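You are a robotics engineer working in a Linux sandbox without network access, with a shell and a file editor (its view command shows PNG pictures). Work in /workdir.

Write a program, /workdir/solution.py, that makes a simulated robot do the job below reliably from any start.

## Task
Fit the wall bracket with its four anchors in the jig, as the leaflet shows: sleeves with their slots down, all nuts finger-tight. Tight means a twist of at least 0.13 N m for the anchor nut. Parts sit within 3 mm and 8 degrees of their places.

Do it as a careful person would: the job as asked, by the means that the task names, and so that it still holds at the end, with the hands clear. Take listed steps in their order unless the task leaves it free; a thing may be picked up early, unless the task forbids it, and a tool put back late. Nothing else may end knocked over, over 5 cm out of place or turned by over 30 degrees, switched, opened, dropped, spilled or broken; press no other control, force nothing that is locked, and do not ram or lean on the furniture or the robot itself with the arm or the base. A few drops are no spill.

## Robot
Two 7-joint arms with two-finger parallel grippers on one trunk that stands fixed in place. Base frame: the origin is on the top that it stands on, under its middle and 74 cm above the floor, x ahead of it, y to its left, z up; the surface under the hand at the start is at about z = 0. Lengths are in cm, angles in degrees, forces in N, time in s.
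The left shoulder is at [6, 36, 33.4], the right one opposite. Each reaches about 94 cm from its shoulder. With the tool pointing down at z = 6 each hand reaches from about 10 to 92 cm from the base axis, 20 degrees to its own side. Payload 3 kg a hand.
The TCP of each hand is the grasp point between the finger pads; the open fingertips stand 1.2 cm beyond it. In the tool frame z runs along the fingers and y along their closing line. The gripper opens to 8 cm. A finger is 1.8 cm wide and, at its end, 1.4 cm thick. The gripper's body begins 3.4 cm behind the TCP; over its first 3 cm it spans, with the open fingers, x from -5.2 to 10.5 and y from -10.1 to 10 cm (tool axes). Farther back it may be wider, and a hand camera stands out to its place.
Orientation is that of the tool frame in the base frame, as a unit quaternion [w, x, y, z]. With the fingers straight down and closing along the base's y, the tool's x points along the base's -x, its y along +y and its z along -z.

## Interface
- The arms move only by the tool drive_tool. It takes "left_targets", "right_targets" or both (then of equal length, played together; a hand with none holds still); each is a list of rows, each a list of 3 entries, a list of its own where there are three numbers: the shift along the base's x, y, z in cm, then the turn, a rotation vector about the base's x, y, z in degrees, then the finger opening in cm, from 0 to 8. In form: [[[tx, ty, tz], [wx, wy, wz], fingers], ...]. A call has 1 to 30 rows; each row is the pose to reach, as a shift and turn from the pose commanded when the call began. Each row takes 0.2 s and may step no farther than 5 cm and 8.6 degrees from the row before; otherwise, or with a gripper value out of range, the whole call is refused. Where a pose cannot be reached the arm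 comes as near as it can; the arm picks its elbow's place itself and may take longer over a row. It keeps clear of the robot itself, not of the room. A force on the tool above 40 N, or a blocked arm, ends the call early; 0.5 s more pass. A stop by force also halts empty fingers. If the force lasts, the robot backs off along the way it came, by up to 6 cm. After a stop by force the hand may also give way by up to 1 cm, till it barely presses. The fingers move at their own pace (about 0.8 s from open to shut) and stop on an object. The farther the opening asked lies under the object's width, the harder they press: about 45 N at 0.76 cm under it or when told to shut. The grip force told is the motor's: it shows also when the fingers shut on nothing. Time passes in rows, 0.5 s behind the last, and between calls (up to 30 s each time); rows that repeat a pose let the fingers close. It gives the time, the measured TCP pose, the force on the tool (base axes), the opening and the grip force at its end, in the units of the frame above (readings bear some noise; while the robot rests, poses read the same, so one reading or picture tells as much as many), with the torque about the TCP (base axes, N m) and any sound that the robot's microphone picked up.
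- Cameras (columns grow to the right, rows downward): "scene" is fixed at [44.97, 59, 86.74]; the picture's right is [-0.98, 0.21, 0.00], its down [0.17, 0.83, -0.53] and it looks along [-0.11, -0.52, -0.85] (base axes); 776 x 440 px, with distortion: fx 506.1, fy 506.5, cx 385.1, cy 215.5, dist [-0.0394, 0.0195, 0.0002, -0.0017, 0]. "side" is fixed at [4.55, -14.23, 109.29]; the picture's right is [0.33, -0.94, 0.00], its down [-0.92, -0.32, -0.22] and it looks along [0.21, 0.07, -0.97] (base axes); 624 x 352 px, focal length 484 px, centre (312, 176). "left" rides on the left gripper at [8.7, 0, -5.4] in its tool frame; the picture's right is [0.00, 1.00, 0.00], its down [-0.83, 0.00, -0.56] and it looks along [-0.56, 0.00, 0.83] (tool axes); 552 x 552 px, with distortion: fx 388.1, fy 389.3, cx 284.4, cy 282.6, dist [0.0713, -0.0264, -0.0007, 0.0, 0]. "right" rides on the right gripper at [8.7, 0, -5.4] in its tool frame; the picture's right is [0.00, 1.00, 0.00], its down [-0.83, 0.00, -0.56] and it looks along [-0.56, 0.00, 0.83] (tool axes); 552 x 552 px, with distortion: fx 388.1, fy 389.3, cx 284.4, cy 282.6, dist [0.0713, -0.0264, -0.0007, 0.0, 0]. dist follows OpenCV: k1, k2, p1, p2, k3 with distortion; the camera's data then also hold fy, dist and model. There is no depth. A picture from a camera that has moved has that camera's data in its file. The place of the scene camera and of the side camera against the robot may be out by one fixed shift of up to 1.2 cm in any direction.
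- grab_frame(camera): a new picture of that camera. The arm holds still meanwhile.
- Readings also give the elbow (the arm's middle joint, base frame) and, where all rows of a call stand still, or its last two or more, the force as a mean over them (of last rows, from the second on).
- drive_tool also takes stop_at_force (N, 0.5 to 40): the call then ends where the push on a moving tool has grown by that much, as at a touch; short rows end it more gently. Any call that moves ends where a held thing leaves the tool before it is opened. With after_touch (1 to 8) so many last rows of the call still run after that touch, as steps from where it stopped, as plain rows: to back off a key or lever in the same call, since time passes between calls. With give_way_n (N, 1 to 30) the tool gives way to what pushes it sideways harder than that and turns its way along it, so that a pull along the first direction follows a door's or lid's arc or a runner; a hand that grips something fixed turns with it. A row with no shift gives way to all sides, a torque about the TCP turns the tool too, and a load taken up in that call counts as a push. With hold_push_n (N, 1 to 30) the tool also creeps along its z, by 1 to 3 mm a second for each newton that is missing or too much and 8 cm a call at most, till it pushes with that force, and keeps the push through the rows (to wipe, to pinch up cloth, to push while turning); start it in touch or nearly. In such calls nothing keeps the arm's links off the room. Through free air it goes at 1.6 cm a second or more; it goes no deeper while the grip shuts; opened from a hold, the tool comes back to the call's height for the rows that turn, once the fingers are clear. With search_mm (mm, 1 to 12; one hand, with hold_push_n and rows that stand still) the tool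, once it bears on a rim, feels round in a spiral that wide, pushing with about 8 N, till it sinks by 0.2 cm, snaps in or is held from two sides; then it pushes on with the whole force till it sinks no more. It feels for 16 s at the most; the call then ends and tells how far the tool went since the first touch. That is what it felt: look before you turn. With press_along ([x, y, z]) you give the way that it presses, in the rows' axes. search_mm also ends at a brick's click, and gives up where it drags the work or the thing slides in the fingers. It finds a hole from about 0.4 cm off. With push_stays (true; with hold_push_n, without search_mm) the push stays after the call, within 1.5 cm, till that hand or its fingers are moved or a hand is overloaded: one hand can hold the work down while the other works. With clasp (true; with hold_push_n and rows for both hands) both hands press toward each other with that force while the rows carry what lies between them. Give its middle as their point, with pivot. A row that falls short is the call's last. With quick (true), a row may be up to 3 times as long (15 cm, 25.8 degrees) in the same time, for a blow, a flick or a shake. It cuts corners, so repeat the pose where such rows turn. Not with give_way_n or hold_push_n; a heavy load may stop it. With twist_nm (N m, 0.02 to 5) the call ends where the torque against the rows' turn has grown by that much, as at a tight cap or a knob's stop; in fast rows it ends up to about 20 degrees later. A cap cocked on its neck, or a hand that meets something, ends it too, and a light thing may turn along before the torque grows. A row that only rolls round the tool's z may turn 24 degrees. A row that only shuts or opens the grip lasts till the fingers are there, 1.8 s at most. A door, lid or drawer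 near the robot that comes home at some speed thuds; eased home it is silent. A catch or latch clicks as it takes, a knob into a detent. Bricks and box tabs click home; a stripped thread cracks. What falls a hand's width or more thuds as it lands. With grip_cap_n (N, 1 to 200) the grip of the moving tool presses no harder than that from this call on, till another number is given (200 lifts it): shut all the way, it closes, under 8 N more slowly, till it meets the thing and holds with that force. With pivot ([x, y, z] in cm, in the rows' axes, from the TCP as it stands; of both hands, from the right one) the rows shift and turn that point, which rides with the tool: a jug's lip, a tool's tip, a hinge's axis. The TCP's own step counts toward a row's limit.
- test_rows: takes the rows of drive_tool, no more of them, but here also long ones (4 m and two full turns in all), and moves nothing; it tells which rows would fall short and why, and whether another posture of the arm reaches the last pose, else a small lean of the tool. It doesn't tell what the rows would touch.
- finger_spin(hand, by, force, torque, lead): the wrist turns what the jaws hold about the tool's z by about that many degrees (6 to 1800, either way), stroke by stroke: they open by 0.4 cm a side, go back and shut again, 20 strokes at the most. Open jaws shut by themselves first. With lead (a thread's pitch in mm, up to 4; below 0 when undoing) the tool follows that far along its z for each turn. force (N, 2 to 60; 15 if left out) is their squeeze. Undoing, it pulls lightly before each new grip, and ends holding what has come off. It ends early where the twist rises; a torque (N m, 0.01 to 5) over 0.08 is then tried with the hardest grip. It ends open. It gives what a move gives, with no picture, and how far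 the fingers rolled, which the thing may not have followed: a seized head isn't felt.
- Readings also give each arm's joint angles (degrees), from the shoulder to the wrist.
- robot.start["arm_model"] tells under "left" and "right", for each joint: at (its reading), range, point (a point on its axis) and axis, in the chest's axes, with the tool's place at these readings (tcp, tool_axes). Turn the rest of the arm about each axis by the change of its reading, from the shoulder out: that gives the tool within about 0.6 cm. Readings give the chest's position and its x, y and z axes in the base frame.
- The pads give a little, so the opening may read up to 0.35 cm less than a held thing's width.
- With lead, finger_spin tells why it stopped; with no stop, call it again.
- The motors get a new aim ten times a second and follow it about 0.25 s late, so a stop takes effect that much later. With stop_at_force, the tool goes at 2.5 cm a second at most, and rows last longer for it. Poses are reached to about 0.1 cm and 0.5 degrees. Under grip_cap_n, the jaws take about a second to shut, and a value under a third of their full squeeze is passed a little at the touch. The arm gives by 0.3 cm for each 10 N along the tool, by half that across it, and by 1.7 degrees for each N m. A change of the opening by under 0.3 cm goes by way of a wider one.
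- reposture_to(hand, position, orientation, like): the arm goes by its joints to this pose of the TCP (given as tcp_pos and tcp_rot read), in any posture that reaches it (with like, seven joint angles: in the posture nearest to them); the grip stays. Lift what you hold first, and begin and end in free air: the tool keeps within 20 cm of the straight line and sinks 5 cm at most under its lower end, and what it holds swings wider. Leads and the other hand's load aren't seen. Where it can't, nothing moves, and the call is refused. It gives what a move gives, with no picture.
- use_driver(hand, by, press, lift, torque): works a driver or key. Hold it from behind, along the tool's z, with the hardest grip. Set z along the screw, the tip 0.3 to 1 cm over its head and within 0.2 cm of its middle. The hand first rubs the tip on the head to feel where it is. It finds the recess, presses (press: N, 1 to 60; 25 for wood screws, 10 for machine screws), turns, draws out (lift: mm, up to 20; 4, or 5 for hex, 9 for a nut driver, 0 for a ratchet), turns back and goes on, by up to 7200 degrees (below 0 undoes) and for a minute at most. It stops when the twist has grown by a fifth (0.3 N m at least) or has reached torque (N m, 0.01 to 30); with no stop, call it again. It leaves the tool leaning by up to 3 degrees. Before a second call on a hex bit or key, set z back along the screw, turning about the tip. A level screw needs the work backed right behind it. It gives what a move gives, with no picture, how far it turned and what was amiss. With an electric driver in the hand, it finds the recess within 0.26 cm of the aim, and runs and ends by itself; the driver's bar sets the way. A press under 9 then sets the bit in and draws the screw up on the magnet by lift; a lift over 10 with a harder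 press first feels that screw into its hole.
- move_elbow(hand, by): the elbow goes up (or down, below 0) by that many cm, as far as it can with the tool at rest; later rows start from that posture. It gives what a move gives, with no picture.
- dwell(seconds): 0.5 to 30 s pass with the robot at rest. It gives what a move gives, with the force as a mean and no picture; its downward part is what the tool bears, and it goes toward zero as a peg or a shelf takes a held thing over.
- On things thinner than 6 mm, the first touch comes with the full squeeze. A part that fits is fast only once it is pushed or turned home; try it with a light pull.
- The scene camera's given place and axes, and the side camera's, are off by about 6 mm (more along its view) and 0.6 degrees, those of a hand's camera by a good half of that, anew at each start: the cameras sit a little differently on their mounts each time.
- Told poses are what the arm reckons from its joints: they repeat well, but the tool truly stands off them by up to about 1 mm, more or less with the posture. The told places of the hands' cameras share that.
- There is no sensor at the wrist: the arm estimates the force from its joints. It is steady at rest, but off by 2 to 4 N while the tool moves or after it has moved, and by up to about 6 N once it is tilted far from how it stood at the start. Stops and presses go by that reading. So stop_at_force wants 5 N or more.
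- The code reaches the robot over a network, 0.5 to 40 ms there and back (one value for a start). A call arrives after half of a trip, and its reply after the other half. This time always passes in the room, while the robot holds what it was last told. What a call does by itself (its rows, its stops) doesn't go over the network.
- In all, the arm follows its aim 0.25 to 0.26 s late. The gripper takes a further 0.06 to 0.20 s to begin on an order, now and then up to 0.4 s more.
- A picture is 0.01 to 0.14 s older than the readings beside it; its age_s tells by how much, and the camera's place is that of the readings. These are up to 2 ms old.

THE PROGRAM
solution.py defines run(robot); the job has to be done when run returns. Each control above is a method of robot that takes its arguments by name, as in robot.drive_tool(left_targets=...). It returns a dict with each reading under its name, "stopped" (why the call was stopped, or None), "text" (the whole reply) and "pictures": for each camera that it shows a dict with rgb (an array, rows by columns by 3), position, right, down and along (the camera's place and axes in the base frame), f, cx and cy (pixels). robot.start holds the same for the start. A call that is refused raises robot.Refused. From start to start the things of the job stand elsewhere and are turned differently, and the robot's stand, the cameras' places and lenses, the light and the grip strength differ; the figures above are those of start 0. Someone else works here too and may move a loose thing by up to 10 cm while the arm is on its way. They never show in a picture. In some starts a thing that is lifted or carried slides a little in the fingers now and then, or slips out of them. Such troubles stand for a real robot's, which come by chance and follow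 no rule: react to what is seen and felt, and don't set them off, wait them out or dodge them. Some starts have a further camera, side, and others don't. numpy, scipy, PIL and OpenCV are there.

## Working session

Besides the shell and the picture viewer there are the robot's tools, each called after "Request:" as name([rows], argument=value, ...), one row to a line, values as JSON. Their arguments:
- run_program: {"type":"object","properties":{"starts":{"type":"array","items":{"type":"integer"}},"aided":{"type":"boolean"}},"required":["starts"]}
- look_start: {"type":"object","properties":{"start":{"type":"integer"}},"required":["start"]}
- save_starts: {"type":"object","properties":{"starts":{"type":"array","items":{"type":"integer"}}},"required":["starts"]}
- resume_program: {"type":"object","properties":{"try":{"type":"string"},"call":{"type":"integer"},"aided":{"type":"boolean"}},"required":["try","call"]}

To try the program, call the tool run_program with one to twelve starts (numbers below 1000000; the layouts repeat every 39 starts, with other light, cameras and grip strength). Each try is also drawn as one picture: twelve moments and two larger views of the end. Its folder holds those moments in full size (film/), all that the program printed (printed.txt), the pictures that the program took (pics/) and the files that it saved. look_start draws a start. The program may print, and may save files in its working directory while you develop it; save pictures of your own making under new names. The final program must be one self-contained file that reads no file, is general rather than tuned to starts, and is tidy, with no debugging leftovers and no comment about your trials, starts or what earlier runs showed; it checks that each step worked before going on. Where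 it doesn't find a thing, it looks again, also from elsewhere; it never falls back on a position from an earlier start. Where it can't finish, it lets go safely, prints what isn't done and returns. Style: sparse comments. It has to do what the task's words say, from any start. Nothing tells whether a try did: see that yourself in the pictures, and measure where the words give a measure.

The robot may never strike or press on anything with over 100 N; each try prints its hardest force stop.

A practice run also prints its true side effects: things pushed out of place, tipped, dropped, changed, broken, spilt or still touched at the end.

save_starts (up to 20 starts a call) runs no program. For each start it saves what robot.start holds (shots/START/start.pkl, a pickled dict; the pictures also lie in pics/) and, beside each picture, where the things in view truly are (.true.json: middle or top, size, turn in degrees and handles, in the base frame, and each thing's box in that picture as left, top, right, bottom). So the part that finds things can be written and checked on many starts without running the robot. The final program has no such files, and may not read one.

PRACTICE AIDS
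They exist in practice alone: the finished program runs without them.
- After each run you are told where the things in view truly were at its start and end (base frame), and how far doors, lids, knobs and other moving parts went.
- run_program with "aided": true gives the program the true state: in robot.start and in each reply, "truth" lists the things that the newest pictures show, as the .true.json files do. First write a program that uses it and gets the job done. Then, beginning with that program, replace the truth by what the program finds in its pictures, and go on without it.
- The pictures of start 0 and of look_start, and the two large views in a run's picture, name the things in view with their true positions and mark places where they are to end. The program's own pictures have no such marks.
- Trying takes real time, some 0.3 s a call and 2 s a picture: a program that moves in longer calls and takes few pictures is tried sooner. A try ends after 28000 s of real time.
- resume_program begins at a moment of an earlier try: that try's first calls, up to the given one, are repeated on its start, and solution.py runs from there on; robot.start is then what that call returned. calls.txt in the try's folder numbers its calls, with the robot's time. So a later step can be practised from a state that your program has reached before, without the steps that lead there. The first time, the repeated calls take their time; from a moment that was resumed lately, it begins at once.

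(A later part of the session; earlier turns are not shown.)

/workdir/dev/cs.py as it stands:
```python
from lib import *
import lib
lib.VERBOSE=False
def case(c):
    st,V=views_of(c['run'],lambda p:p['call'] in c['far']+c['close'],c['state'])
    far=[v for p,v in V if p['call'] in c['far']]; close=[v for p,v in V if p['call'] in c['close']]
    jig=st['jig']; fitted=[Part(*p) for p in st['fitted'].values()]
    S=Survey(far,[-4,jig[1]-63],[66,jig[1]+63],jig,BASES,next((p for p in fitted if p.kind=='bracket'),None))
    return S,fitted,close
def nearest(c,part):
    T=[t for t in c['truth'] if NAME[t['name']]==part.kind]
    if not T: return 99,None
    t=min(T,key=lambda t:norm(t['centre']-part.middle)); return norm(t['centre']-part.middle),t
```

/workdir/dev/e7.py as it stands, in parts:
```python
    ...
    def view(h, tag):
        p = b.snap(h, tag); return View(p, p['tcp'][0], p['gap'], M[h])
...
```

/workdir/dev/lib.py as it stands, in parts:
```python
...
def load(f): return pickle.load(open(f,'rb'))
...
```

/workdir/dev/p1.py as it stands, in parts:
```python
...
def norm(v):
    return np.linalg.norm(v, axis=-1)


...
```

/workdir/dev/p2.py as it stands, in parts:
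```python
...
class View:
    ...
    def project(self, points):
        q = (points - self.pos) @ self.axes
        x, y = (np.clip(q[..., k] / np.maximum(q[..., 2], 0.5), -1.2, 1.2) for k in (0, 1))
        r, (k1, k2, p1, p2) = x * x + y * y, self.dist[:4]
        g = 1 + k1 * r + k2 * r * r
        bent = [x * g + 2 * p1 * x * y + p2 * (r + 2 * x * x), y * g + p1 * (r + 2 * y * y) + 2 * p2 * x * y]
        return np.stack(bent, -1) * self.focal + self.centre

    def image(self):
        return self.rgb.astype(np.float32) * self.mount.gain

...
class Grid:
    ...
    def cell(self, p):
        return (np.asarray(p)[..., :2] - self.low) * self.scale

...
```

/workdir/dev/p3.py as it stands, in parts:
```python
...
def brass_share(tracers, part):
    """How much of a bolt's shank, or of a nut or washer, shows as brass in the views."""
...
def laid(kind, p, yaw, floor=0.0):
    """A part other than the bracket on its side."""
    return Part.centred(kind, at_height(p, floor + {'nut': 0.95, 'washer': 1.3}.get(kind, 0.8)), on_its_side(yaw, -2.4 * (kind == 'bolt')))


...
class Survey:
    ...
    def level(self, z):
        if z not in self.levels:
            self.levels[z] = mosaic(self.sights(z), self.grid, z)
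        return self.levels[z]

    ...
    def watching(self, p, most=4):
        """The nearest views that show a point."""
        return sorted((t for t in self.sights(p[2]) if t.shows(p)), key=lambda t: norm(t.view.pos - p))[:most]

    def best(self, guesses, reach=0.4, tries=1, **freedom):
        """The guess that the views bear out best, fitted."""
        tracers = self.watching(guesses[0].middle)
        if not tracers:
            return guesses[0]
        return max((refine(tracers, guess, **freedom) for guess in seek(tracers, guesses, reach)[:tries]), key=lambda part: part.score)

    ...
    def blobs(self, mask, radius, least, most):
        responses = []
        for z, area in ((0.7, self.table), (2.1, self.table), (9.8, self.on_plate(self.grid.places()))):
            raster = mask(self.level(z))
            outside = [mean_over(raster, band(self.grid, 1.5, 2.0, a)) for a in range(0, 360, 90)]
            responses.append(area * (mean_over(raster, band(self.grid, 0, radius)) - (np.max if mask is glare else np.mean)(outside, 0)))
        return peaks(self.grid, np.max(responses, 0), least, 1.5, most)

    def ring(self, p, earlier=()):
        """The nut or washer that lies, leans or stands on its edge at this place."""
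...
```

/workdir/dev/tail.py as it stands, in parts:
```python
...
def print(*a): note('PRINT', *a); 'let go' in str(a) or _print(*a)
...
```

```bash
cd /workdir/dev; ls; cat mk.sh final.sh mm.sh; wc -l p?.py
```

```text
a.txt
addsites.py
all24.pkl
all25.pkl
all26.pkl
all29.pkl
b.txt
bak
bak23
bak25
bak26
bak27
base0.py
bf.py
bf2.py
bf3.py
bf4.py
c26.txt
cal009.pkl
cases.pkl
cs.py
d1.py
d2.py
d3.py
d4.py
e1.py
e10.py
e11.py
e12.py
e13.py
e2.py
e3.py
e4.py
e5.py
e6.py
e7.py
e8.py
e9.py
ed1.py
ed2.py
ed3.py
ed4.py
ed5.py
ed6.py
ed7.py
ends.py
final.sh
g.pkl
g1.py
g2.pkl
g2.py
g3.py
k1.py
ko.pkl
ko.py
ko2.py
lay.py
lb.sh
lg.sh
lib.py
m1.py
m1.txt
m1_old.txt
m2.txt
mc.py
mc2.py
mcf1.pkl
mcf2.pkl
mcv.py
mk.sh
mkcases.py
mkr.sh
mksites.py
mm.sh
mock.py
mont.py
one.py
p1.py
p2.py
p3.py
p4.py
p5.py
p6.py
p7.py
rep.pkl
rf.py
run_a.py
run_d.py
run_e.py
run_n.py
run_p.py
run_r.py
run_s.py
run_x.py
sheet.py
sites.pkl
slips.py
slots.py
slots2.py
st.py
sub.py
sum.sh
t.py
t2.py
t_all.py
t_br.py
t_br2.py
t_c.py
t_col.py
t_false.py
t_gold.py
t_hb.py
t_if.py
t_if2.py
t_if3.py
t_if4.py
t_inf.py
t_one.py
t_one2.py
t_ring.py
t_roll.py
t_sb.py
t_sl.py
t_slot.py
t_stray.py
t_sv.py
t_undo.py
t_x.py
tail.py
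tidy.py
tips.pkl
truth.py
ts.py
v.png
v0.png
v0.py
v1.png
v4.py
v5.py
w4.py
why.py
#!/bin/sh
cd /workdir/dev; cat p1.py p2.py p3.py p4.py p5.py p6.py tail.py ${1:-run_a.py} > ../solution.py; python3 -c "import ast;ast.parse(open('/workdir/solution.py').read())"; python3 -m pyflakes ../solution.py 2>/dev/null | head
#!/bin/sh
cd /workdir/dev
cat p1.py p2.py p3.py p4.py p5.py p6.py p7.py | grep -v '^ *note(\|^ *checkpoint(' | sed 's/for k in range(8):$/for _ in range(8):/' > ../solution.py
python3 -c "import ast;ast.parse(open('/workdir/solution.py').read())"; python3 -m pyflakes ../solution.py 2>/dev/null | head
grep -n "note\|checkpoint\|remarks" ../solution.py; wc ../solution.py
#!/bin/bash
L=("$@"); n=${#L[@]}; h=$(( (n+1)/2 ))
(timeout 280 python3 -u mock.py ${L[@]:0:$h} > m1.txt 2>&1 &  timeout 280 python3 -u mock.py ${L[@]:$h} > m2.txt 2>&1; wait); cat m1.txt m2.txt | sed 's/cost \([0-9.]*\).*/c\1/; s/ s0\...>/>/' | grep -v "pitch 0 c[01]\|pitch -\?[12]0 c[01]" | cut -c1-150 | awk '/=====/{n=0} !/MOCK/ || n++<2' | grep "${G:-.}"
   100 p1.py
   459 p2.py
   411 p3.py
   308 p4.py
   459 p5.py
   693 p6.py
    11 p7.py
  2441 total
```

```bash
cd /workdir/dev; for i in 1 2 3 4 5 6 7; do diff bak27/p$i.py p$i.py; done
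```

```text
133,134c133,134
<     """A bolt, sleeve or nut on its side."""
<     return Part.centred(kind, at_height(p, floor + (0.8 if kind in RODS else 0.95)), on_its_side(yaw, -2.4 * (kind == 'bolt')))
---
>     """A part other than the bracket on its side."""
>     return Part.centred(kind, at_height(p, floor + {'nut': 0.95, 'washer': 1.3}.get(kind, 0.8)), on_its_side(yaw, -2.4 * (kind == 'bolt')))
189,190c189,190
<     def find_parts(self, known, wanted, look_closer):
<         """Adds parts to the known ones, up to the wanted number of each kind; look_closer gives more views of a place."""
---
>     def find_parts(self, known, wanted, look_closer, missed=()):
>         """Adds parts to the known ones, up to the wanted number of each kind; look_closer gives more views of a doubtful or missed one."""
198c198,199
<                 if part.tilt > 6 and part.kind != 'bracket' or part.kind in RINGS and part.score < 0.56:
---
>                 again = any(norm(other.middle - part.middle) < 1 for other in missed)
>                 if part.tilt > 6 and part.kind != 'bracket' or part.kind in RINGS and part.score < 0.56 + 0.12 * again:
296c296,298
<         return not reply['stopped']
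---
>         if reply['stopped']:
>             raise Trouble('the arm met something')
>         return True
305a306,316
>     def eased(self, grip, nut, route, R):
>         """The way and turn of a grip on a nut, changed a little where that gives the fingers more room at their sides."""
>         gap, cloud, ahead = grip.width + NARROW, self.site.cloud(grip.part), unit(at_height(R[:, 0], 0))
>         shifts = [shift for shift in (0, -0.12, 0.12, -0.24, 0.24) if abs(grip.style.shift + shift) <= max(0.3, abs(grip.style.shift))]
>         changes = list(itertools.product(shifts, (0, -4, 4, -8, 8)))
>         p = np.array([nut.pos + rz(angle) @ (route[0] + shift * ahead - nut.pos) for shift, angle in changes])
>         turns = np.array([rz(angle) @ R for _, angle in changes])
>         room = hand_room(cloud[cloud[:, 2] > route[0][2] - lowest(R, gap)], p, turns, gap, 0.2)
>         k = np.argmax(room - np.abs(changes) @ [0.1, 0.004])
>         return route + p[k] - route[0], turns[k]
> 
441c452
<         """The two ends of a clear move by the joints, or None."""
---
>         """The two ends of a clear move by the joints, or None; as such a move may stray, it keeps well off the leaflet."""
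444c455,459
<         return ends if all(ends) and self.line(arm, ends[0][0], ends[1][0], cloud, 0) is not None else None
---
>         if not all(ends) or self.line(arm, ends[0][0], ends[1][0], cloud, 0) is None:
>             return None
>         p, R = arm.kin.forward(np.linspace(ends[0][0], ends[1][0], 20))[:2]
>         room = hand_room(cloud[cloud[:, 2] > LUG_TOP + TIP], p, R, arm.opening, 6)
>         return ends if room.min() > min(room[0], room[-1]) - 1 else None
252c252
<         found.find_parts([*site.fitted.values(), *known], wanted, look_closer)
---
>         found.find_parts([*site.fitted.values(), *known], wanted, look_closer, [grip.part for grip in self.planner.failed])
350c350
<                 if near or grip.cost < LAST_RESORT:
---
>                 if near or grip.cost < LAST_RESORT and tracers[0].shows(part.middle):
363a364,367
>         if part.kind == 'nut' and part.tilt < 8:
>             note('  easing', route[0], heading(R[:, 1]) - 90)
>             route, R = self.planner.eased(grip, part, route, R)
>             note('  eased', route[0], heading(R[:, 1]) - 90)
```

```bash
cd /workdir/dev; sed -n 1,411p p3.py
```

```text
def brightness(image):
    return image.mean(-1)


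def tints(image):
    """Yellowness and redness, free of the brightness."""
    r, g, b = np.moveaxis(image, -1, 0)
    total = r + g + b + 40
    return (r + g - 2 * b) / total, 2 * (r - g) / total


def mean_over(raster, kernel):
    return cv2.filter2D(raster, -1, (kernel / kernel.sum()).astype(np.float32), borderType=cv2.BORDER_REPLICATE)


def band(grid, inner, outer, toward=None):
    """A ring kernel, or a quarter of it."""
    n = int(outer * grid.scale + 1.5)
    offsets = np.moveaxis(np.mgrid[-n:n + 1, -n:n + 1], 0, -1)
    r = norm(offsets)
    kernel = np.clip(r - inner * grid.scale + (0.5 if inner else 1), 0, 1) * np.clip(outer * grid.scale - r + 0.5, 0, 1)
    return kernel if toward is None else kernel * (np.abs(wrap(heading(offsets) - toward)) <= 45)


def oblong(grid, half, yaw, reach, middle=(0, 0)):
    n = int(reach * grid.scale + 1.5)
    local = np.moveaxis(np.mgrid[-n:n + 1, -n:n + 1], 0, -1) @ rz(yaw)[:2, :2] - np.multiply(middle, grid.scale)
    return np.clip(np.multiply(half, grid.scale) - np.abs(local) + 0.5, 0, 1).prod(-1)


def peaks(grid, raster, least, apart, most=12):
    top = (raster == maximum_filter(raster, int(2 * apart * grid.scale) | 1)) & (raster > least)
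    cells = []
    for cell in sorted(np.argwhere(top), key=lambda c: -raster[tuple(c)]):
        if len(cells) < most and all(norm(cell - other) > apart * grid.scale for other in cells):
            cells.append(cell)
    return [(grid.place(c), tuple(c)) for c in cells]


def mosaic(tracers, grid, z):
    """The median picture of the level z."""
    stack = np.array([np.where(valid[..., None] > 0, image, 999).astype(np.int16)
                      for image, valid in (t.view.flatten(grid, z, t.free) for t in tracers)])
    stack.sort(0)
    count = (stack[..., 0] < 999).sum(0)
    middle = [np.take_along_axis(stack, k[None, ..., None], 0)[0] for k in (np.maximum(count - 1, 0) // 2, count // 2 % len(tracers))]
    return np.where(count[..., None] > 0, (middle[0] + middle[1]) / 2, 0).astype(np.float32)


def find_jig(view):
    """The jig by its four dark rings: x, y, z, yaw and a score."""
    grid = Grid([8, -45], [60, 50], 4)
    image, valid = view.flatten(grid, SOCKET_TOP - 0.3, view.open_area())
    light = np.log(brightness(image) + 10)
    outside = np.min([mean_over(light, band(grid, 2.2, 2.7, a)) for a in range(0, 360, 90)], 0)
    rings = np.clip(outside - mean_over(light, band(grid, 1.2, 1.7)), 0, 0.7) * cv2.erode(valid, np.ones((13, 13)))
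    places = grid.places()
    best = (None, 0)
    for yaw in range(-90, 90, 3):
        score = np.sort([grid.read(rings, places + (rz(yaw) @ c)[:2]) for c in CORNERS], 0)[:3].mean(0)
        if score.max() > best[1]:
            best = np.r_[places.reshape(-1, 2)[score.argmax()], 0, yaw], score.max()
    return best


def brass(image):
    yellow, red = tints(image)
    return np.clip((yellow - np.maximum(red, 0) - 0.15) / 0.15, 0, 1)


def glare(image):
    return np.clip((image[..., 0] - 170) / 30, 0, 1)


def black(image):
    return np.clip((85 - brightness(image)) / 30, 0, 1) * np.clip((tints(image)[1] + 0.14) / 0.08, 0, 1) * (brightness(image) > 0)


def steel(image):
    return np.clip(image[..., 2] - image[..., 0], 12, 55) / 22


def radial(grid, raster, radius, soft):
    """How evenly a raster rises outward across a circle, from -1 to 1."""
    slope = np.gradient(cv2.GaussianBlur(raster, (0, 0), 0.6))
    size, kernel = np.hypot(*slope) + soft, band(grid, radius - 0.09, radius + 0.09)
    out = unit(np.moveaxis(np.indices(kernel.shape) - len(kernel) // 2, 0, -1))
    return sum(cv2.filter2D(s / size, -1, (kernel * out[..., k] / kernel.sum()).astype(np.float32)) for k, s in enumerate(slope))


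def sweep(yaws, response):
    """The best response over the yaws at each cell, and its yaw."""
    responses = np.array([response(yaw) for yaw in yaws])
    return responses.max(0), np.array(yaws)[responses.argmax(0)]


def block(grid, raster, half, yaw, margin=1.0, middle=(0, 0), open_side=0.0):
    """How much an oblong stands out from its surroundings; open_side leaves out the margin beyond its +x side."""
    reach = norm(np.add(half, margin) + np.abs(middle))
    inside = oblong(grid, half, yaw, reach, middle)
    outside = oblong(grid, np.add(half, [margin - open_side / 2, margin]), yaw, reach, np.subtract(middle, [open_side / 2, 0])) - inside
    return cv2.filter2D(raster, -1, (inside / inside.sum() - outside / outside.sum()).astype(np.float32))


def disc(radius):
    return cv2.getStructuringElement(cv2.MORPH_ELLIPSE, (2 * int(radius) + 1,) * 2)


def slender(view, mask):
    """How much each pixel stands out as part of a narrow thing of the mask's colour."""
    scale = view.focal[0] * abs(view.axes[2, 2]) / (view.pos[2] - 2)
    raster = cv2.morphologyEx(mask(cv2.GaussianBlur(view.image(), (0, 0), 0.08 * scale)), cv2.MORPH_CLOSE, disc(0.45 * scale))
    return np.clip(cv2.morphologyEx(raster, cv2.MORPH_TOPHAT, disc(1.4 * scale)) / 0.6, 0, 1)


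def brass_share(tracers, part):
    """How much of a bolt's shank, or of a nut or washer, shows as brass in the views."""
    shares, own = [], np.outer(np.linspace(2.6, 9.1, 14), UP) if part.kind == 'bolt' else 0.85 * around(12) + UP * LENGTH[part.kind] / 2
    for tracer in tracers:
        pixels = tracer.view.project(own @ part.rot.T + part.pos)[None]
        seen = tracer.sample(tracer.free, pixels, cv2.INTER_NEAREST) > 0
        shares += list(tracer.sample(cv2.dilate(brass(tracer.smooth), disc(1)), pixels)[seen])
    return np.mean(shares) if shares else 0.0


def on_its_side(yaw, rise=0.0):
    return rz(yaw) @ turn(EY, 90 - rise)


def laid(kind, p, yaw, floor=0.0):
    """A part other than the bracket on its side."""
    return Part.centred(kind, at_height(p, floor + {'nut': 0.95, 'washer': 1.3}.get(kind, 0.8)), on_its_side(yaw, -2.4 * (kind == 'bolt')))


def leaning(kind, p, floor):
    """Ways in which a washer or nut may lean on something at this place."""
    out = []
    for tilt, yaw, spin in itertools.product((22, 45, 68), range(0, 360, 36), (0, 30) if kind == 'nut' else (0,)):
        R = rz(yaw) @ turn(EY, tilt) @ rz(spin)
        out.append(Part.centred(kind, at_height(p, floor + RADIUS[kind] * norm(R[:2, 2]) + LENGTH[kind] / 2 * R[2, 2]), R))
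    return out


def within(p, place, half):
    """Whether points lie in the oblong that has its middle and yaw at place."""
    return (np.abs((np.asarray(p)[..., :2] - place[:2]) @ rz(place[3])[:2, :2]) < half).all(-1)


BOARDS = {'washers': (np.array([5.0, 10.5]), DECK), 'rack': (np.array([2.5, 10.5]), 3.2), 'pegs': (np.array([2.5, 10.5]), DECK)}
STATIONS = np.outer([-7.5, -2.5, 2.5, 7.5], EY)
LEAFLET_HALF, LEAFLET_SLOPE = np.array([10.5, 21.0]), 57.0
LEAST_SEATED = {'bolt': 0.36, 'sleeve': 0.33, 'bracket': 0.35, 'washer': 0.57, 'nut': 0.48}
LEAST_SCORE = {'bolt': 0.32, 'sleeve': 0.42, 'bracket': 0.35, 'washer': 0.48, 'nut': 0.45}


def least_score(part):
    """Brass shows only faintly against the wood of the rack."""
    return LEAST_SCORE[part.kind] - 0.08 * (part.kind == 'bolt' and not part.lying and part.pos[2] > DECK / 2)


def board_edges(name):
    half, top = BOARDS[name]
    holes = [circle(1.17, top, 1, 12, p) for p in STATIONS if name == 'rack']
    edges = np.vstack([slab(half, top, np.zeros(3), 0, 24)] + holes)
    return lambda eye: edges


class Survey:
    """Finds the things on the table in a set of views."""

    def __init__(self, views, low, high, jig, bases, plate=None):
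        self.tracers, self.past_plate, self.plate = [], [], plate
        self.add(views)
        self.grid, self.rough, self.levels = Grid(low, high, 6), Grid(low, high, 3), {}
        self.jig, self.boards, self.parts = jig, {}, []
        self.leaflet = self.find_leaflet()
        places = self.grid.places()
        self.table = np.all([norm(places - base[:2]) > radius for base, radius in bases], 0) & (places[..., 0] < 63)
        if self.leaflet is not None:
            self.table &= ~within(places, self.leaflet, LEAFLET_HALF)
        self.find_boards()

    def add(self, views):
        self.tracers += [Tracer(view) for view in views]
        self.past_plate += [Tracer(view, solid(self.plate)) for view in views if self.plate]

    def find_parts(self, known, wanted, look_closer, missed=()):
        """Adds parts to the known ones, up to the wanted number of each kind; look_closer gives more views of a doubtful or missed one."""
        self.parts, standing = list(known), {}

        def fills_a_gap(part, margin):
            return wanted[part.kind] and part.score > least_score(part) + margin and not self.taken(part.middle)

        def adopt(parts, margin=0.0):
            for part in (part for part in sorted(parts, key=lambda part: -part.score) if fills_a_gap(part, margin)):
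                again = any(norm(other.middle - part.middle) < 1 for other in missed)
                if part.tilt > 6 and part.kind != 'bracket' or part.kind in RINGS and part.score < 0.56 + 0.12 * again:
                    self.add(look_closer(part.middle))
                    note('  doubtful', part)
                    part = self.stray(part.kind, part.middle, [part]) if part.kind in RODS else self.ring(part.middle[:2], [part])
                    note('  relocated', part)
                if fills_a_gap(part, -0.05):
                    self.parts.append(part)
                    wanted[part.kind] -= 1

        for kind, finder in (('bolt', self.standing_bolts), ('bracket', self.bracket), ('sleeve', self.standing_sleeves)):
            standing[kind] = list(finder()) if wanted[kind] else []
            adopt(standing[kind], 0.09 * (kind in RODS))
        for kind in RODS:
            count = None
            while wanted[kind] and len(self.parts) != count:
                count = len(self.parts)
                adopt(standing[kind] + self.strays(kind))
        adopt(self.rings() if any(wanted[kind] for kind in RINGS) else ())
        for place in (place for name, place in self.boards.items() if name == 'washers'):
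            washers = [part.pos - place[:3] for part in self.parts if part.kind == 'washer' and within(part.pos, place, BOARDS['washers'][0])]
            place[3] += 180 * (sum(p @ rz(place[3]) @ EX for p in washers) < 0)

    def sights(self, z):
        """The tracers for things at this height, which a fitted bracket may hide."""
        return self.past_plate if self.plate and z < self.plate.pos[2] else self.tracers

    def level(self, z):
        if z not in self.levels:
            self.levels[z] = mosaic(self.sights(z), self.grid, z)
        return self.levels[z]

    def taken(self, p, room=1.3):
        """Whether a part that was found before fills this place."""
        for part in self.parts:
            if part.kind == 'bracket':
                if p[2] < part.pos[2] + 0.5 and part.pos[2] < 5 and within(p, np.r_[part.pos, part.yaw], PLATE_HALF):
                    return True
            else:
                along = np.clip((p - part.pos) @ part.axis, -2 * (not part.lying), LENGTH[part.kind] + 2 * (not part.lying))
                if norm(p - part.pos - along * part.axis) < room:
                    return True
        return False

    def on_plate(self, p):
        """Whether places lie on the fitted bracket, off its bolts."""
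        bolts = self.jig[:2] + (CORNERS @ rz(self.jig[3]).T)[:, :2]
        return bool(self.plate) & within(p, self.jig, PLATE_HALF) & (norm(p[..., None, :2] - bolts).min(-1) > 1.3)

    def floors(self, p):
        """The levels on which a thing may rest at this place."""
        out = {0.0}
        if within(p, self.jig, JIG_HALF + 0.5):
            out = {DECK} | (out if not within(p, self.jig, JIG_HALF - 0.5) else set())
        if self.on_plate(p):
            out.add(SEAT['washer'])
        for name, place in self.boards.items():
            half, top = BOARDS[name]
            if within(p, place, half + 0.5):
                out = {top} | (out if not within(p, place, half - 0.5) else set()) | ({RAIL} if name == 'washers' else set())
        return sorted(out)

    def rack_holes(self):
        return placed(STATIONS, self.boards['rack']) if 'rack' in self.boards else ()

    def watching(self, p, most=4):
        """The nearest views that show a point."""
        return sorted((t for t in self.sights(p[2]) if t.shows(p)), key=lambda t: norm(t.view.pos - p))[:most]

    def best(self, guesses, reach=0.4, tries=1, **freedom):
        """The guess that the views bear out best, fitted."""
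        tracers = self.watching(guesses[0].middle)
        if not tracers:
            return guesses[0]
        return max((refine(tracers, guess, **freedom) for guess in seek(tracers, guesses, reach)[:tries]), key=lambda part: part.score)

    def find_leaflet(self):
        image = self.level(0.7)[::2, ::2]
        white = np.clip((brightness(image) - 110) / 30, 0, 1) * np.clip(2 - np.abs(tints(image)[1] + 0.03) / 0.06, 0, 1)
        white *= np.clip(2 - np.abs(tints(image)[0]) / 0.08, 0, 1)
        score, yaws = sweep(range(-40, 41, 2), lambda yaw: block(self.rough, white, (0.8, 21), yaw, 1.0, (0.8, 0), 1.0))
        for p, cell in peaks(self.rough, score * (self.rough.places()[..., 0] > 30), 0.4, 5, 1):
            return np.r_[at_height(p, 0) + rz(yaws[cell]) @ EX * LEAFLET_HALF[0], yaws[cell]]

    def find_boards(self):
        wood = np.clip((tints(self.level(2.1)[::2, ::2])[0] - 0.12) / 0.08, 0, 1) * self.table[::2, ::2]
        for names in (['washers'], ['rack', 'pegs'], ['rack', 'pegs']):
            names = [name for name in names if name not in self.boards]
            half = BOARDS[names[0]][0]
            score, yaws = sweep(range(-90, 90, 3), lambda yaw: block(self.rough, wood, half, yaw))
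            for p, cell in peaks(self.rough, score, 0.55, 5, 1):
                fits, tracers = {}, self.watching(at_height(p, 1), 6)
                for name in names if tracers else ():
                    x = fit(tracers, board_edges(name), upright, [*p, 0, yaws[cell]], [1, 1, 0.05, 3], (7, 5, 3, 2))
                    fits[support(tracers, board_edges(name), upright, x)[0]] = name, x
                    wood *= ~within(self.rough.places(), x, half + 0.3)
                if fits:
                    self.boards.update([fits[max(fits)]])

    def standing_bolts(self):
        columns = np.min([mean_over(brass(self.level(z)), band(self.grid, 0, 0.45)) for z in (6.0, 7.2, 10.0)], 0)
        columns -= 0.5 * mean_over(brass(self.level(10.0)), band(self.grid, 0.8, 1.2))
        for p, _ in peaks(self.grid, columns * self.table, 0.3, 1.5, 10):
            floors = [DECK] if any(norm(hole[:2] - p) < 1 for hole in self.rack_holes()) else self.floors(p)
            if not self.taken(at_height(p, 6)):
                part = self.best([Part('bolt', at_height(p, floor)) for floor in floors])
                part.score -= 2 * max(0.85 - brass_share(self.watching(part.middle, 6), part), 0)
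                yield part

    def standing_sleeves(self):
        for floor in (0.0, DECK):
            image = self.level(floor + LENGTH['sleeve'])
            ring = radial(self.grid, np.log(brightness(image) + 20), 0.6, 0.03)
            ring -= mean_over(np.clip(tints(image)[0] * 5, 0, 1), band(self.grid, 0.6, 0.8))
            for p, _ in peaks(self.grid, ring * self.table, 0.3, 1.5, 16):
                if floor in self.floors(p) and not self.taken(at_height(p, 4)):
                    yield self.best([Part('sleeve', at_height(p, floor))], 0.25)

    def stack(self, kind, tracers, grid, heights):
        """For each height, how much the views agree on something slender of the kind's colour, besides the known parts."""
        total, count = np.zeros((2, len(heights), *grid.shape), np.float32)
        for view in (tracer.view for tracer in tracers):
            free = view.open_area()
            for part in self.parts:
                cv2.fillConvexPoly(free, cv2.convexHull(view.project(solid(part)).astype(np.int32)), 0)
            free = cv2.erode(free, disc(2))
            raster = np.dstack([slender(view, brass if kind == 'bolt' else steel) * free, free])
            for k, z in enumerate(heights):
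                flat = cv2.remap(raster, view.pixels(grid, z), None, cv2.INTER_LINEAR)
                total[k] += flat[..., 0]
                count[k] += flat[..., 1]
        return total / np.maximum(count, 1.4)

    def stray(self, kind, p, earlier=()):
        """The bolt or sleeve that lies or leans near this point, at whatever height."""
        grid, heights, half = Grid(p[:2] - 10, p[:2] + 10, 4), np.arange(0, 11, 0.5), LENGTH[kind] / 2
        stack = self.stack(kind, self.watching(p, 6), grid, heights)
        along, weights = np.r_[np.linspace(0.4 - half, half - 0.4, 9), -half - 0.5, half + 0.5], np.r_[[1 / 9] * 9, -0.2, -0.2]

        def agreement(middles, R):
            points = middles + along[:, None, None] * R[:, 2]
            cells = [points[..., 2] * 2, *np.moveaxis(grid.cell(points), -1, 0)]
            return weights @ map_coordinates(stack, cells, order=1, mode='nearest') * (points[0, :, 2] > 0.4)

        middles, guesses = lattice((3, 0.3), (3, 0.3), (2.8, 0.35)) + at_height(p, 3.45), []
        middles = middles[np.argsort(-map_coordinates(stack, [middles[:, 2] * 2, *grid.cell(middles).T], order=1))[:900]]
        for R in (on_its_side(yaw, slope) for slope in range(0, 81, 8) for yaw in range(0, 360 if slope else 180, 6)):
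            scores = agreement(middles, R)
            guesses.append(Part.centred(kind, middles[scores.argmax()], R, scores.max() - 0.05 * R[2, 2]))
        guesses = sorted(guesses, key=lambda part: -part.score)[:4]
        note('   stray', p, *guesses[:2])
        agreed = guesses[0].score
        if agreed < 0.66:
            return Part(kind, p)
        tracers = self.watching(p, 7)
        guesses = seek(tracers, guesses + [flipped(guess) for guess in guesses], 0.4) + list(earlier)
        fits = [refine(tracers, refine(tracers, guess, 0.4, 5), 0.3, 4) for guess in guesses]
        part = max(fits, key=lambda part: part.score + 0.5 * agreement(part.middle[None], part.rot)[0])
        floors = {self.floors(place)[-1] for place in (part.pos, part.middle, part.top)}
        if len(floors) == 1:
            level = refine(tracers, seek(tracers, [laid(kind, part.middle, part.yaw, min(floors))])[0], 0.1, 1)
            part = level if level.score > part.score - 0.07 and abs(level.middle[2] - part.middle[2]) < 0.7 else part
        part.score += (agreed - 0.8) / 2
        return flipped(part) if kind == 'sleeve' and slot_side(tracers, part) < 0 else part

    def strays(self, kind):
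        stack = self.stack(kind, self.tracers, self.rough, (0.8, 2.2, 3.8, 5.2))
        bars = np.max([sweep(range(0, 180, 10), lambda yaw: mean_over(layer, oblong(self.rough, (2.6, 0.4), yaw, 3)))[0] for layer in stack], 0)
        places = [at_height(p, 2) for p, _ in peaks(self.rough, bars * self.table[::2, ::2], 0.45, 4, 6)]
        holes = [*self.rack_holes(), *placed(CORNERS, self.jig)] if kind == 'bolt' else ()
        places += [hole + 4 * UP for hole in holes if not self.taken(hole + 4 * UP)]
        return [self.stray(kind, p) for p in places]

    def blobs(self, mask, radius, least, most):
        responses = []
        for z, area in ((0.7, self.table), (2.1, self.table), (9.8, self.on_plate(self.grid.places()))):
            raster = mask(self.level(z))
            outside = [mean_over(raster, band(self.grid, 1.5, 2.0, a)) for a in range(0, 360, 90)]
            responses.append(area * (mean_over(raster, band(self.grid, 0, radius)) - (np.max if mask is glare else np.mean)(outside, 0)))
        return peaks(self.grid, np.max(responses, 0), least, 1.5, most)

    def ring(self, p, earlier=()):
        """The nut or washer that lies, leans or stands on its edge at this place."""
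        floors = [floor for floor in self.floors(p) if not self.taken(at_height(p, floor + 0.5), 1.7)]
        floors = [floor for floor in floors if self.watching(at_height(p, floor + 0.5))][::-1]
        if not floors:
            return Part('nut', at_height(p, 0))
        guesses = [Part('washer', at_height(p, floor)) for floor in floors]
        part = self.best(guesses + [Part('nut', at_height(p, floor), rz(a)) for floor in floors for a in range(0, 60, 15)], 0.5)
        free, tracers = [self.best([guess], 0.1, rise=0.3, lean=15) for guess in (part, *earlier)], self.watching(part.middle)
        others = [other for other in free if other.pos[2] > part.pos[2] + (0.05 if other.tilt > 8 else 0.2) or other.tilt > 20]
        if part.score < 0.65 and brass_share(tracers, part) > 0.3:
            others.append(self.best([laid('nut', p, yaw, floor) for floor in floors for yaw in range(0, 180, 20)], 0.5))
            propped = [self.best(leaning(kind, p, floors[-1]), 0.6, 3, rise=0.3, lean=12) for kind in RINGS if len(tracers) > 1]
            others += [other for other in propped if other.tilt > 17 and brass_share(tracers, other) > 0.6]
        return max([part] + others, key=lambda other: other.score + 0.03 * (other is part) + 0.04 * (other.tilt > 85))

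    def rings(self):
        return [self.ring(p) for p, _ in self.blobs(brass, 1.15, 0.15, 24) + self.blobs(glare, 1.05, 0.25, 8)]

    def bracket(self):
        """The bracket on the table or on the bolts' ends, flat or propped up."""
        over_jig = norm(self.rough.places() - self.jig[:2]) < 9
        for floors, area, rising in (((0, DECK), 1, 1), ((TIP,), over_jig, -1)):
            mask = (black(self.level(floors[0] + 0.7)) * self.table)[::2, ::2]
            score, yaws = sweep(range(0, 180, 5), lambda yaw: block(self.rough, mask, PLATE_HALF, yaw))
            for p, cell in peaks(self.rough, score * area, 0.3, 5, 1):
                guesses = [Part('bracket', at_height(p, floor), rz(yaws[cell] + a)) for floor in floors for a in range(-4, 5, 2)]
                part = self.best(guesses, 0.7)
                tracers, fits = self.watching(part.middle), [part]
                for way, angle in itertools.product(around(8), (8, 22, 38)) if tracers and part.score < 0.52 else ():
                    guess = Part('bracket', at_height(part.pos, floors[0] + rising * angle / 9), part.rot @ turn(way, angle))
                    fits.append(refine(tracers, refine(tracers, guess, 1, 10, reaches=(24, 20, 16, 12, 9, 6)), 0.5, 5))
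                yield max(fits, key=lambda other: other.score + 0.08 * (other is part))
```

```bash
cd /workdir/dev; cat t_all.py; python3 mkcases.py all29.pkl 029 2>&1 | tail -60
```

```text
from cs import *
for a in sys.argv[1:]:
    f,i=a.split(':'); c=load(f'all{f}.pkl')[int(i)]; t0=time.time(); S,fitted,close=case(c)
    w={k:(1 if k=='bracket' else 4)-sum(p.kind==k for p in fitted) for k in KINDS}
    asked=[]; S.find_parts(fitted,w,lambda p:asked.append(p) or [v for v in close if norm(v.tcp[:2]-p[:2])<8])
    o=['asked %d'%len(asked)]
    def err(p):
        d,t=nearest(c,p); tt=t['tilt'] if t else 0
        if p.kind in RINGS: tt=min(tt,180-tt)
        return d,p.tilt-tt
    for p in S.parts[len(fitted):]:
        d,dt=err(p)
        if p.kind=='nut' and d>3 and p.tilt<3 and p.score>.68: continue
        if d>.35 and d<90 or abs(dt)>4 or p.tilt>6 or p.kind in RINGS and p.score<.62: o.append('%s%s d%.2f dt%.0f'%('!! ' if d>.45 or abs(dt)>6 else '',p,d,dt))
    print(a,c['run'][-3:],'%.0fs'%(time.time()-t0),{k:n for k,n in w.items() if n} or '',*o,flush=True)
45 029_start678 429 14 3 5 16 [('sleeve', [32.4, 22.9, 2.0], 90)]
46 029_start678 653 14 3 6 16 [('sleeve', [27.2, 58.5, 0.8], 90)]
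47 029_start678 807 14 0 9 16 [('washer', [33.9, 4.7, 0.1], 180)]
48 029_start678 908 14 0 11 0 []
49 029_start678 1015 14 0 13 16 [('washer', [28.9, 23.2, 9.3], 180)]
50 029_start678 1064 14 0 13 16 [('washer', [28.9, 23.2, 9.3], 180)]
51 029_start684 42 14 0 0 16 []
52 029_start684 148 14 0 0 16 []
53 029_start684 228 14 3 1 16 [('bolt', [31.5, -12.9, 1.4], 101)]
54 029_start684 373 14 0 3 16 []
55 029_start684 427 14 3 3 16 [('bolt', [37.6, -53.3, 0.8], 92)]
56 029_start684 529 14 0 4 16 []
57 029_start684 694 14 0 9 16 []
58 029_start684 780 14 0 10 16 [('washer', [30.3, -19.9, 1.3], 90)]
59 029_start684 862 14 0 12 16 [('washer', [30.3, -19.9, 1.3], 90)]
60 029_start684 901 14 0 12 16 [('washer', [30.3, -19.9, 1.3], 90)]
61 029_start684 940 14 0 12 16 [('washer', [30.3, -19.9, 1.3], 90)]
62 029_start684 979 14 0 12 16 [('washer', [30.3, -19.9, 1.3], 90)]
63 029_start684 1018 14 0 12 16 [('washer', [30.3, -19.9, 1.3], 90)]
64 029_start687 42 14 0 0 16 []
65 029_start687 140 14 0 1 16 []
66 029_start687 185 14 0 1 16 []
67 029_start687 315 14 0 2 16 []
68 029_start687 364 14 0 2 16 []
69 029_start687 414 14 0 2 16 []
70 029_start687 493 14 3 3 16 [('bolt', [36.1, 46.7, 0.8], 92)]
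71 029_start687 552 14 3 3 16 [('bolt', [36.2, 46.7, 0.8], 92)]
72 029_start687 679 14 3 4 16 [('sleeve', [22.7, 9.1, 0.8], 90)]
73 029_start687 733 14 6 4 16 [('sleeve', [22.7, 9.1, 0.8], 90)]
74 029_start687 843 14 6 5 16 [('sleeve', [40.1, -18.1, 0.8], 90), ('sleeve', [38.9, 30.8, 0.8], 90)]
75 029_start687 991 14 9 0 16 [('bolt', [29.0, 25.6, 5.7], 35), ('washer', [14.5, -3.5, 1.8], 21), ('bolt', [24.7, 14.2, 2.0], 109), ('sleeve', [40.1, -18.1, 0.8], 90), ('bolt', [33.1, 16.1, 2.5], 100), ('sleeve', [35.3, 24.9, 5.8], 23), ('washer', [23.0, -12.6, 1.8], 23), ('bolt', [35.3, 24.8, 5.9], 23), ('sleeve', [42.9, -3.3, 2.2], 76)]
76 029_start693 42 14 3 0 16 []
77 029_start693 128 14 0 0 16 []
78 029_start693 227 14 3 2 16 [('bolt', [16.1, -5.2, 0.8], 92)]
79 029_start693 349 14 6 3 16 [('bolt', [38.6, -54.2, 0.8], 92)]
80 029_start693 450 14 9 3 16 [('bolt', [37.5, 4.9, 1.8], 90), ('sleeve', [34.1, 4.5, 2.0], 90)]
81 029_start693 561 14 3 3 16 [('sleeve', [45.3, 24.0, 0.8], 90)]
82 029_start693 648 14 3 4 16 [('sleeve', [45.3, 24.0, 0.8], 90)]
83 029_start693 705 14 9 4 16 [('sleeve', [45.3, 24.0, 0.8], 90), ('sleeve', [41.6, 5.1, 0.8], 90)]
84 029_start693 774 14 9 4 16 [('sleeve', [45.3, 24.0, 0.8], 90), ('sleeve', [41.4, 5.2, 0.8], 90)]
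85 029_start693 915 14 6 6 16 [('sleeve', [45.3, 24.0, 0.8], 90), ('sleeve', [38.8, 31.3, 0.8], 90)]
86 029_start693 977 14 6 6 16 [('sleeve', [45.3, 24.0, 0.8], 90), ('sleeve', [38.8, 31.3, 0.8], 90)]
87 029_start693 1039 14 9 6 16 [('sleeve', [45.3, 24.0, 0.8], 90), ('sleeve', [38.8, 31.3, 0.8], 90)]
88 029_start693 1108 14 9 6 16 [('sleeve', [45.3, 24.0, 0.8], 90), ('sleeve', [38.8, 31.3, 0.8], 90)]
89 029_start693 1177 14 6 6 16 [('sleeve', [45.3, 24.0, 0.8], 90), ('sleeve', [38.8, 31.3, 0.8], 90)]
90 029_start700 42 14 3 0 16 [('sleeve', [39.3, 38.7, 0.8], 90)]
91 029_start700 144 14 6 1 16 [('sleeve', [39.3, 38.7, 0.8], 90), ('bolt', [44.0, -2.5, 0.8], 92)]
92 029_start700 291 14 3 3 16 [('sleeve', [39.3, 38.7, 0.8], 90)]
93 029_start700 346 14 3 3 16 [('sleeve', [39.3, 38.7, 0.8], 90)]
94 029_start700 405 14 3 3 16 [('sleeve', [39.3, 38.7, 0.8], 90)]
95 029_start700 487 14 3 4 16 [('sleeve', [39.3, 38.7, 0.8], 90)]
96 029_start700 618 14 3 7 16 [('sleeve', [39.3, 38.7, 0.8], 90)]
97 029_start700 690 14 3 7 16 [('sleeve', [39.0, -18.2, 0.8], 90)]
98 029_start700 746 14 3 7 16 [('sleeve', [39.2, -18.0, 0.8], 90)]
99 029_start700 798 14 3 7 16 [('sleeve', [39.2, -18.0, 0.8], 90)]
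100 029_start700 931 14 0 9 16 []
101 029_start700 1030 14 0 10 16 []
102 029_start700 1119 14 0 11 16 [('washer', [29.6, -5.1, 9.3], 180)]
103 029_start700 1249 14 0 13 16 [('washer', [28.8, 3.1, 9.3], 180), ('nut', [40.2, 4.7, 0.5], 180)]
104 029_start700 1373 14 0 14 16 [('washer', [28.9, 3.2, 9.3], 180), ('nut', [35.2, 3.2, 10.0], 180)]
```

```bash
cd /workdir/dev; ./mk.sh; cat cs.py; cat > t_edge.py <<'E'
from cs import *
import sys
for i in (58,59,60):
    c=load('all29.pkl')[i]; S,fitted,close=case(c)
    P=np.array([30.3,-19.9,1.3])
    bl=S.blobs(brass,1.15,0.15,24)+S.blobs(glare,1.05,0.25,8)
    print(i,[np.round(p,1) for p,_ in bl if norm(p-P[:2])<3], len(bl))
    tr=S.watching(P,6)
    if i==59:
        ims=[]
        for t in tr:
            u,v=t.view.project(P[None])[0].astype(int)
            im=cv2.copyMakeBorder(t.view.image().astype(np.uint8),40,40,40,40,cv2.BORDER_CONSTANT)[v:v+80,u:u+80]
            ims.append(cv2.resize(im,None,fx=3,fy=3,interpolation=cv2.INTER_CUBIC))
        lv=[cv2.resize(S.level(z)[tuple(slice(int(k)-20,int(k)+20) for k in S.grid.cell(P))].astype(np.uint8),(240,240),interpolation=cv2.INTER_CUBIC) for z in (0.7,1.3,2.1)]
        cv2.imwrite('v.png',np.vstack([np.hstack(ims),np.hstack(lv+[np.zeros((240,240*(len(ims)-3),3),np.uint8)])])[...,::-1])
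    for d in ((0,0),(0.5,0.3),(-0.4,0.5)):
        p=P[:2]+d
        part=S.best([laid('washer',p,yaw) for yaw in range(0,180,12)],0.6)
        print('  ',part,brass_share(tr,part), '|', S.ring(p))
E
python3 t_edge.py
```

```text
from lib import *
import lib
lib.VERBOSE=False
def case(c):
    st,V=views_of(c['run'],lambda p:p['call'] in c['far']+c['close'],c['state'])
    far=[v for p,v in V if p['call'] in c['far']]; close=[v for p,v in V if p['call'] in c['close']]
    jig=st['jig']; fitted=[Part(*p) for p in st['fitted'].values()]
    S=Survey(far,[-4,jig[1]-63],[66,jig[1]+63],jig,BASES,next((p for p in fitted if p.kind=='bracket'),None))
    return S,fitted,close
def nearest(c,part):
    T=[t for t in c['truth'] if NAME[t['name']]==part.kind]
    if not T: return 99,None
    t=min(T,key=lambda t:norm(t['centre']-part.middle)); return norm(t['centre']-part.middle),t
58 [] 16
   <washer [ 30.46 -19.93   1.31] y142 t90 s0.49> 0.7187063 | <nut [ 30.45 -20.21   0.5 ] y24 t0 s0.30>
   <washer [ 30.46 -19.93   1.31] y142 t90 s0.49> 0.7187063 | <nut [ 30.44 -20.17   0.53] y26 t0 s0.30>
   <washer [ 30.33 -20.     1.3 ] y141 t90 s0.48> 0.68549806 | <nut [ 30.51 -20.14   0.55] y17 t11 s0.30>
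59 [] 15
   <washer [ 30.31 -20.03   1.35] y141 t90 s0.54> 0.7404537 | <nut [ 30.2  -20.1    0.48] y15 t0 s0.29>
   <washer [ 30.31 -20.03   1.35] y141 t90 s0.54> 0.7404537 | <nut [ 30.21 -20.07   0.47] y16 t0 s0.29>
   <washer [ 30.31 -20.03   1.35] y141 t90 s0.54> 0.7404537 | <nut [ 30.29 -19.97   0.48] y17 t0 s0.28>
60 [] 14
   <washer [ 30.37 -19.92   1.24] y140 t90 s0.54> 0.7234642 | <nut [ 30.37 -20.25   0.48] y13 t0 s0.26>
   <washer [ 30.37 -19.92   1.24] y140 t90 s0.54> 0.7234642 | <washer [ 30.86 -19.95   0.11] y0 t0 s0.26>
   <washer [ 30.37 -19.92   1.24] y140 t90 s0.54> 0.7234642 | <nut [ 30.26 -19.6    0.53] y20 t0 s0.22>
```

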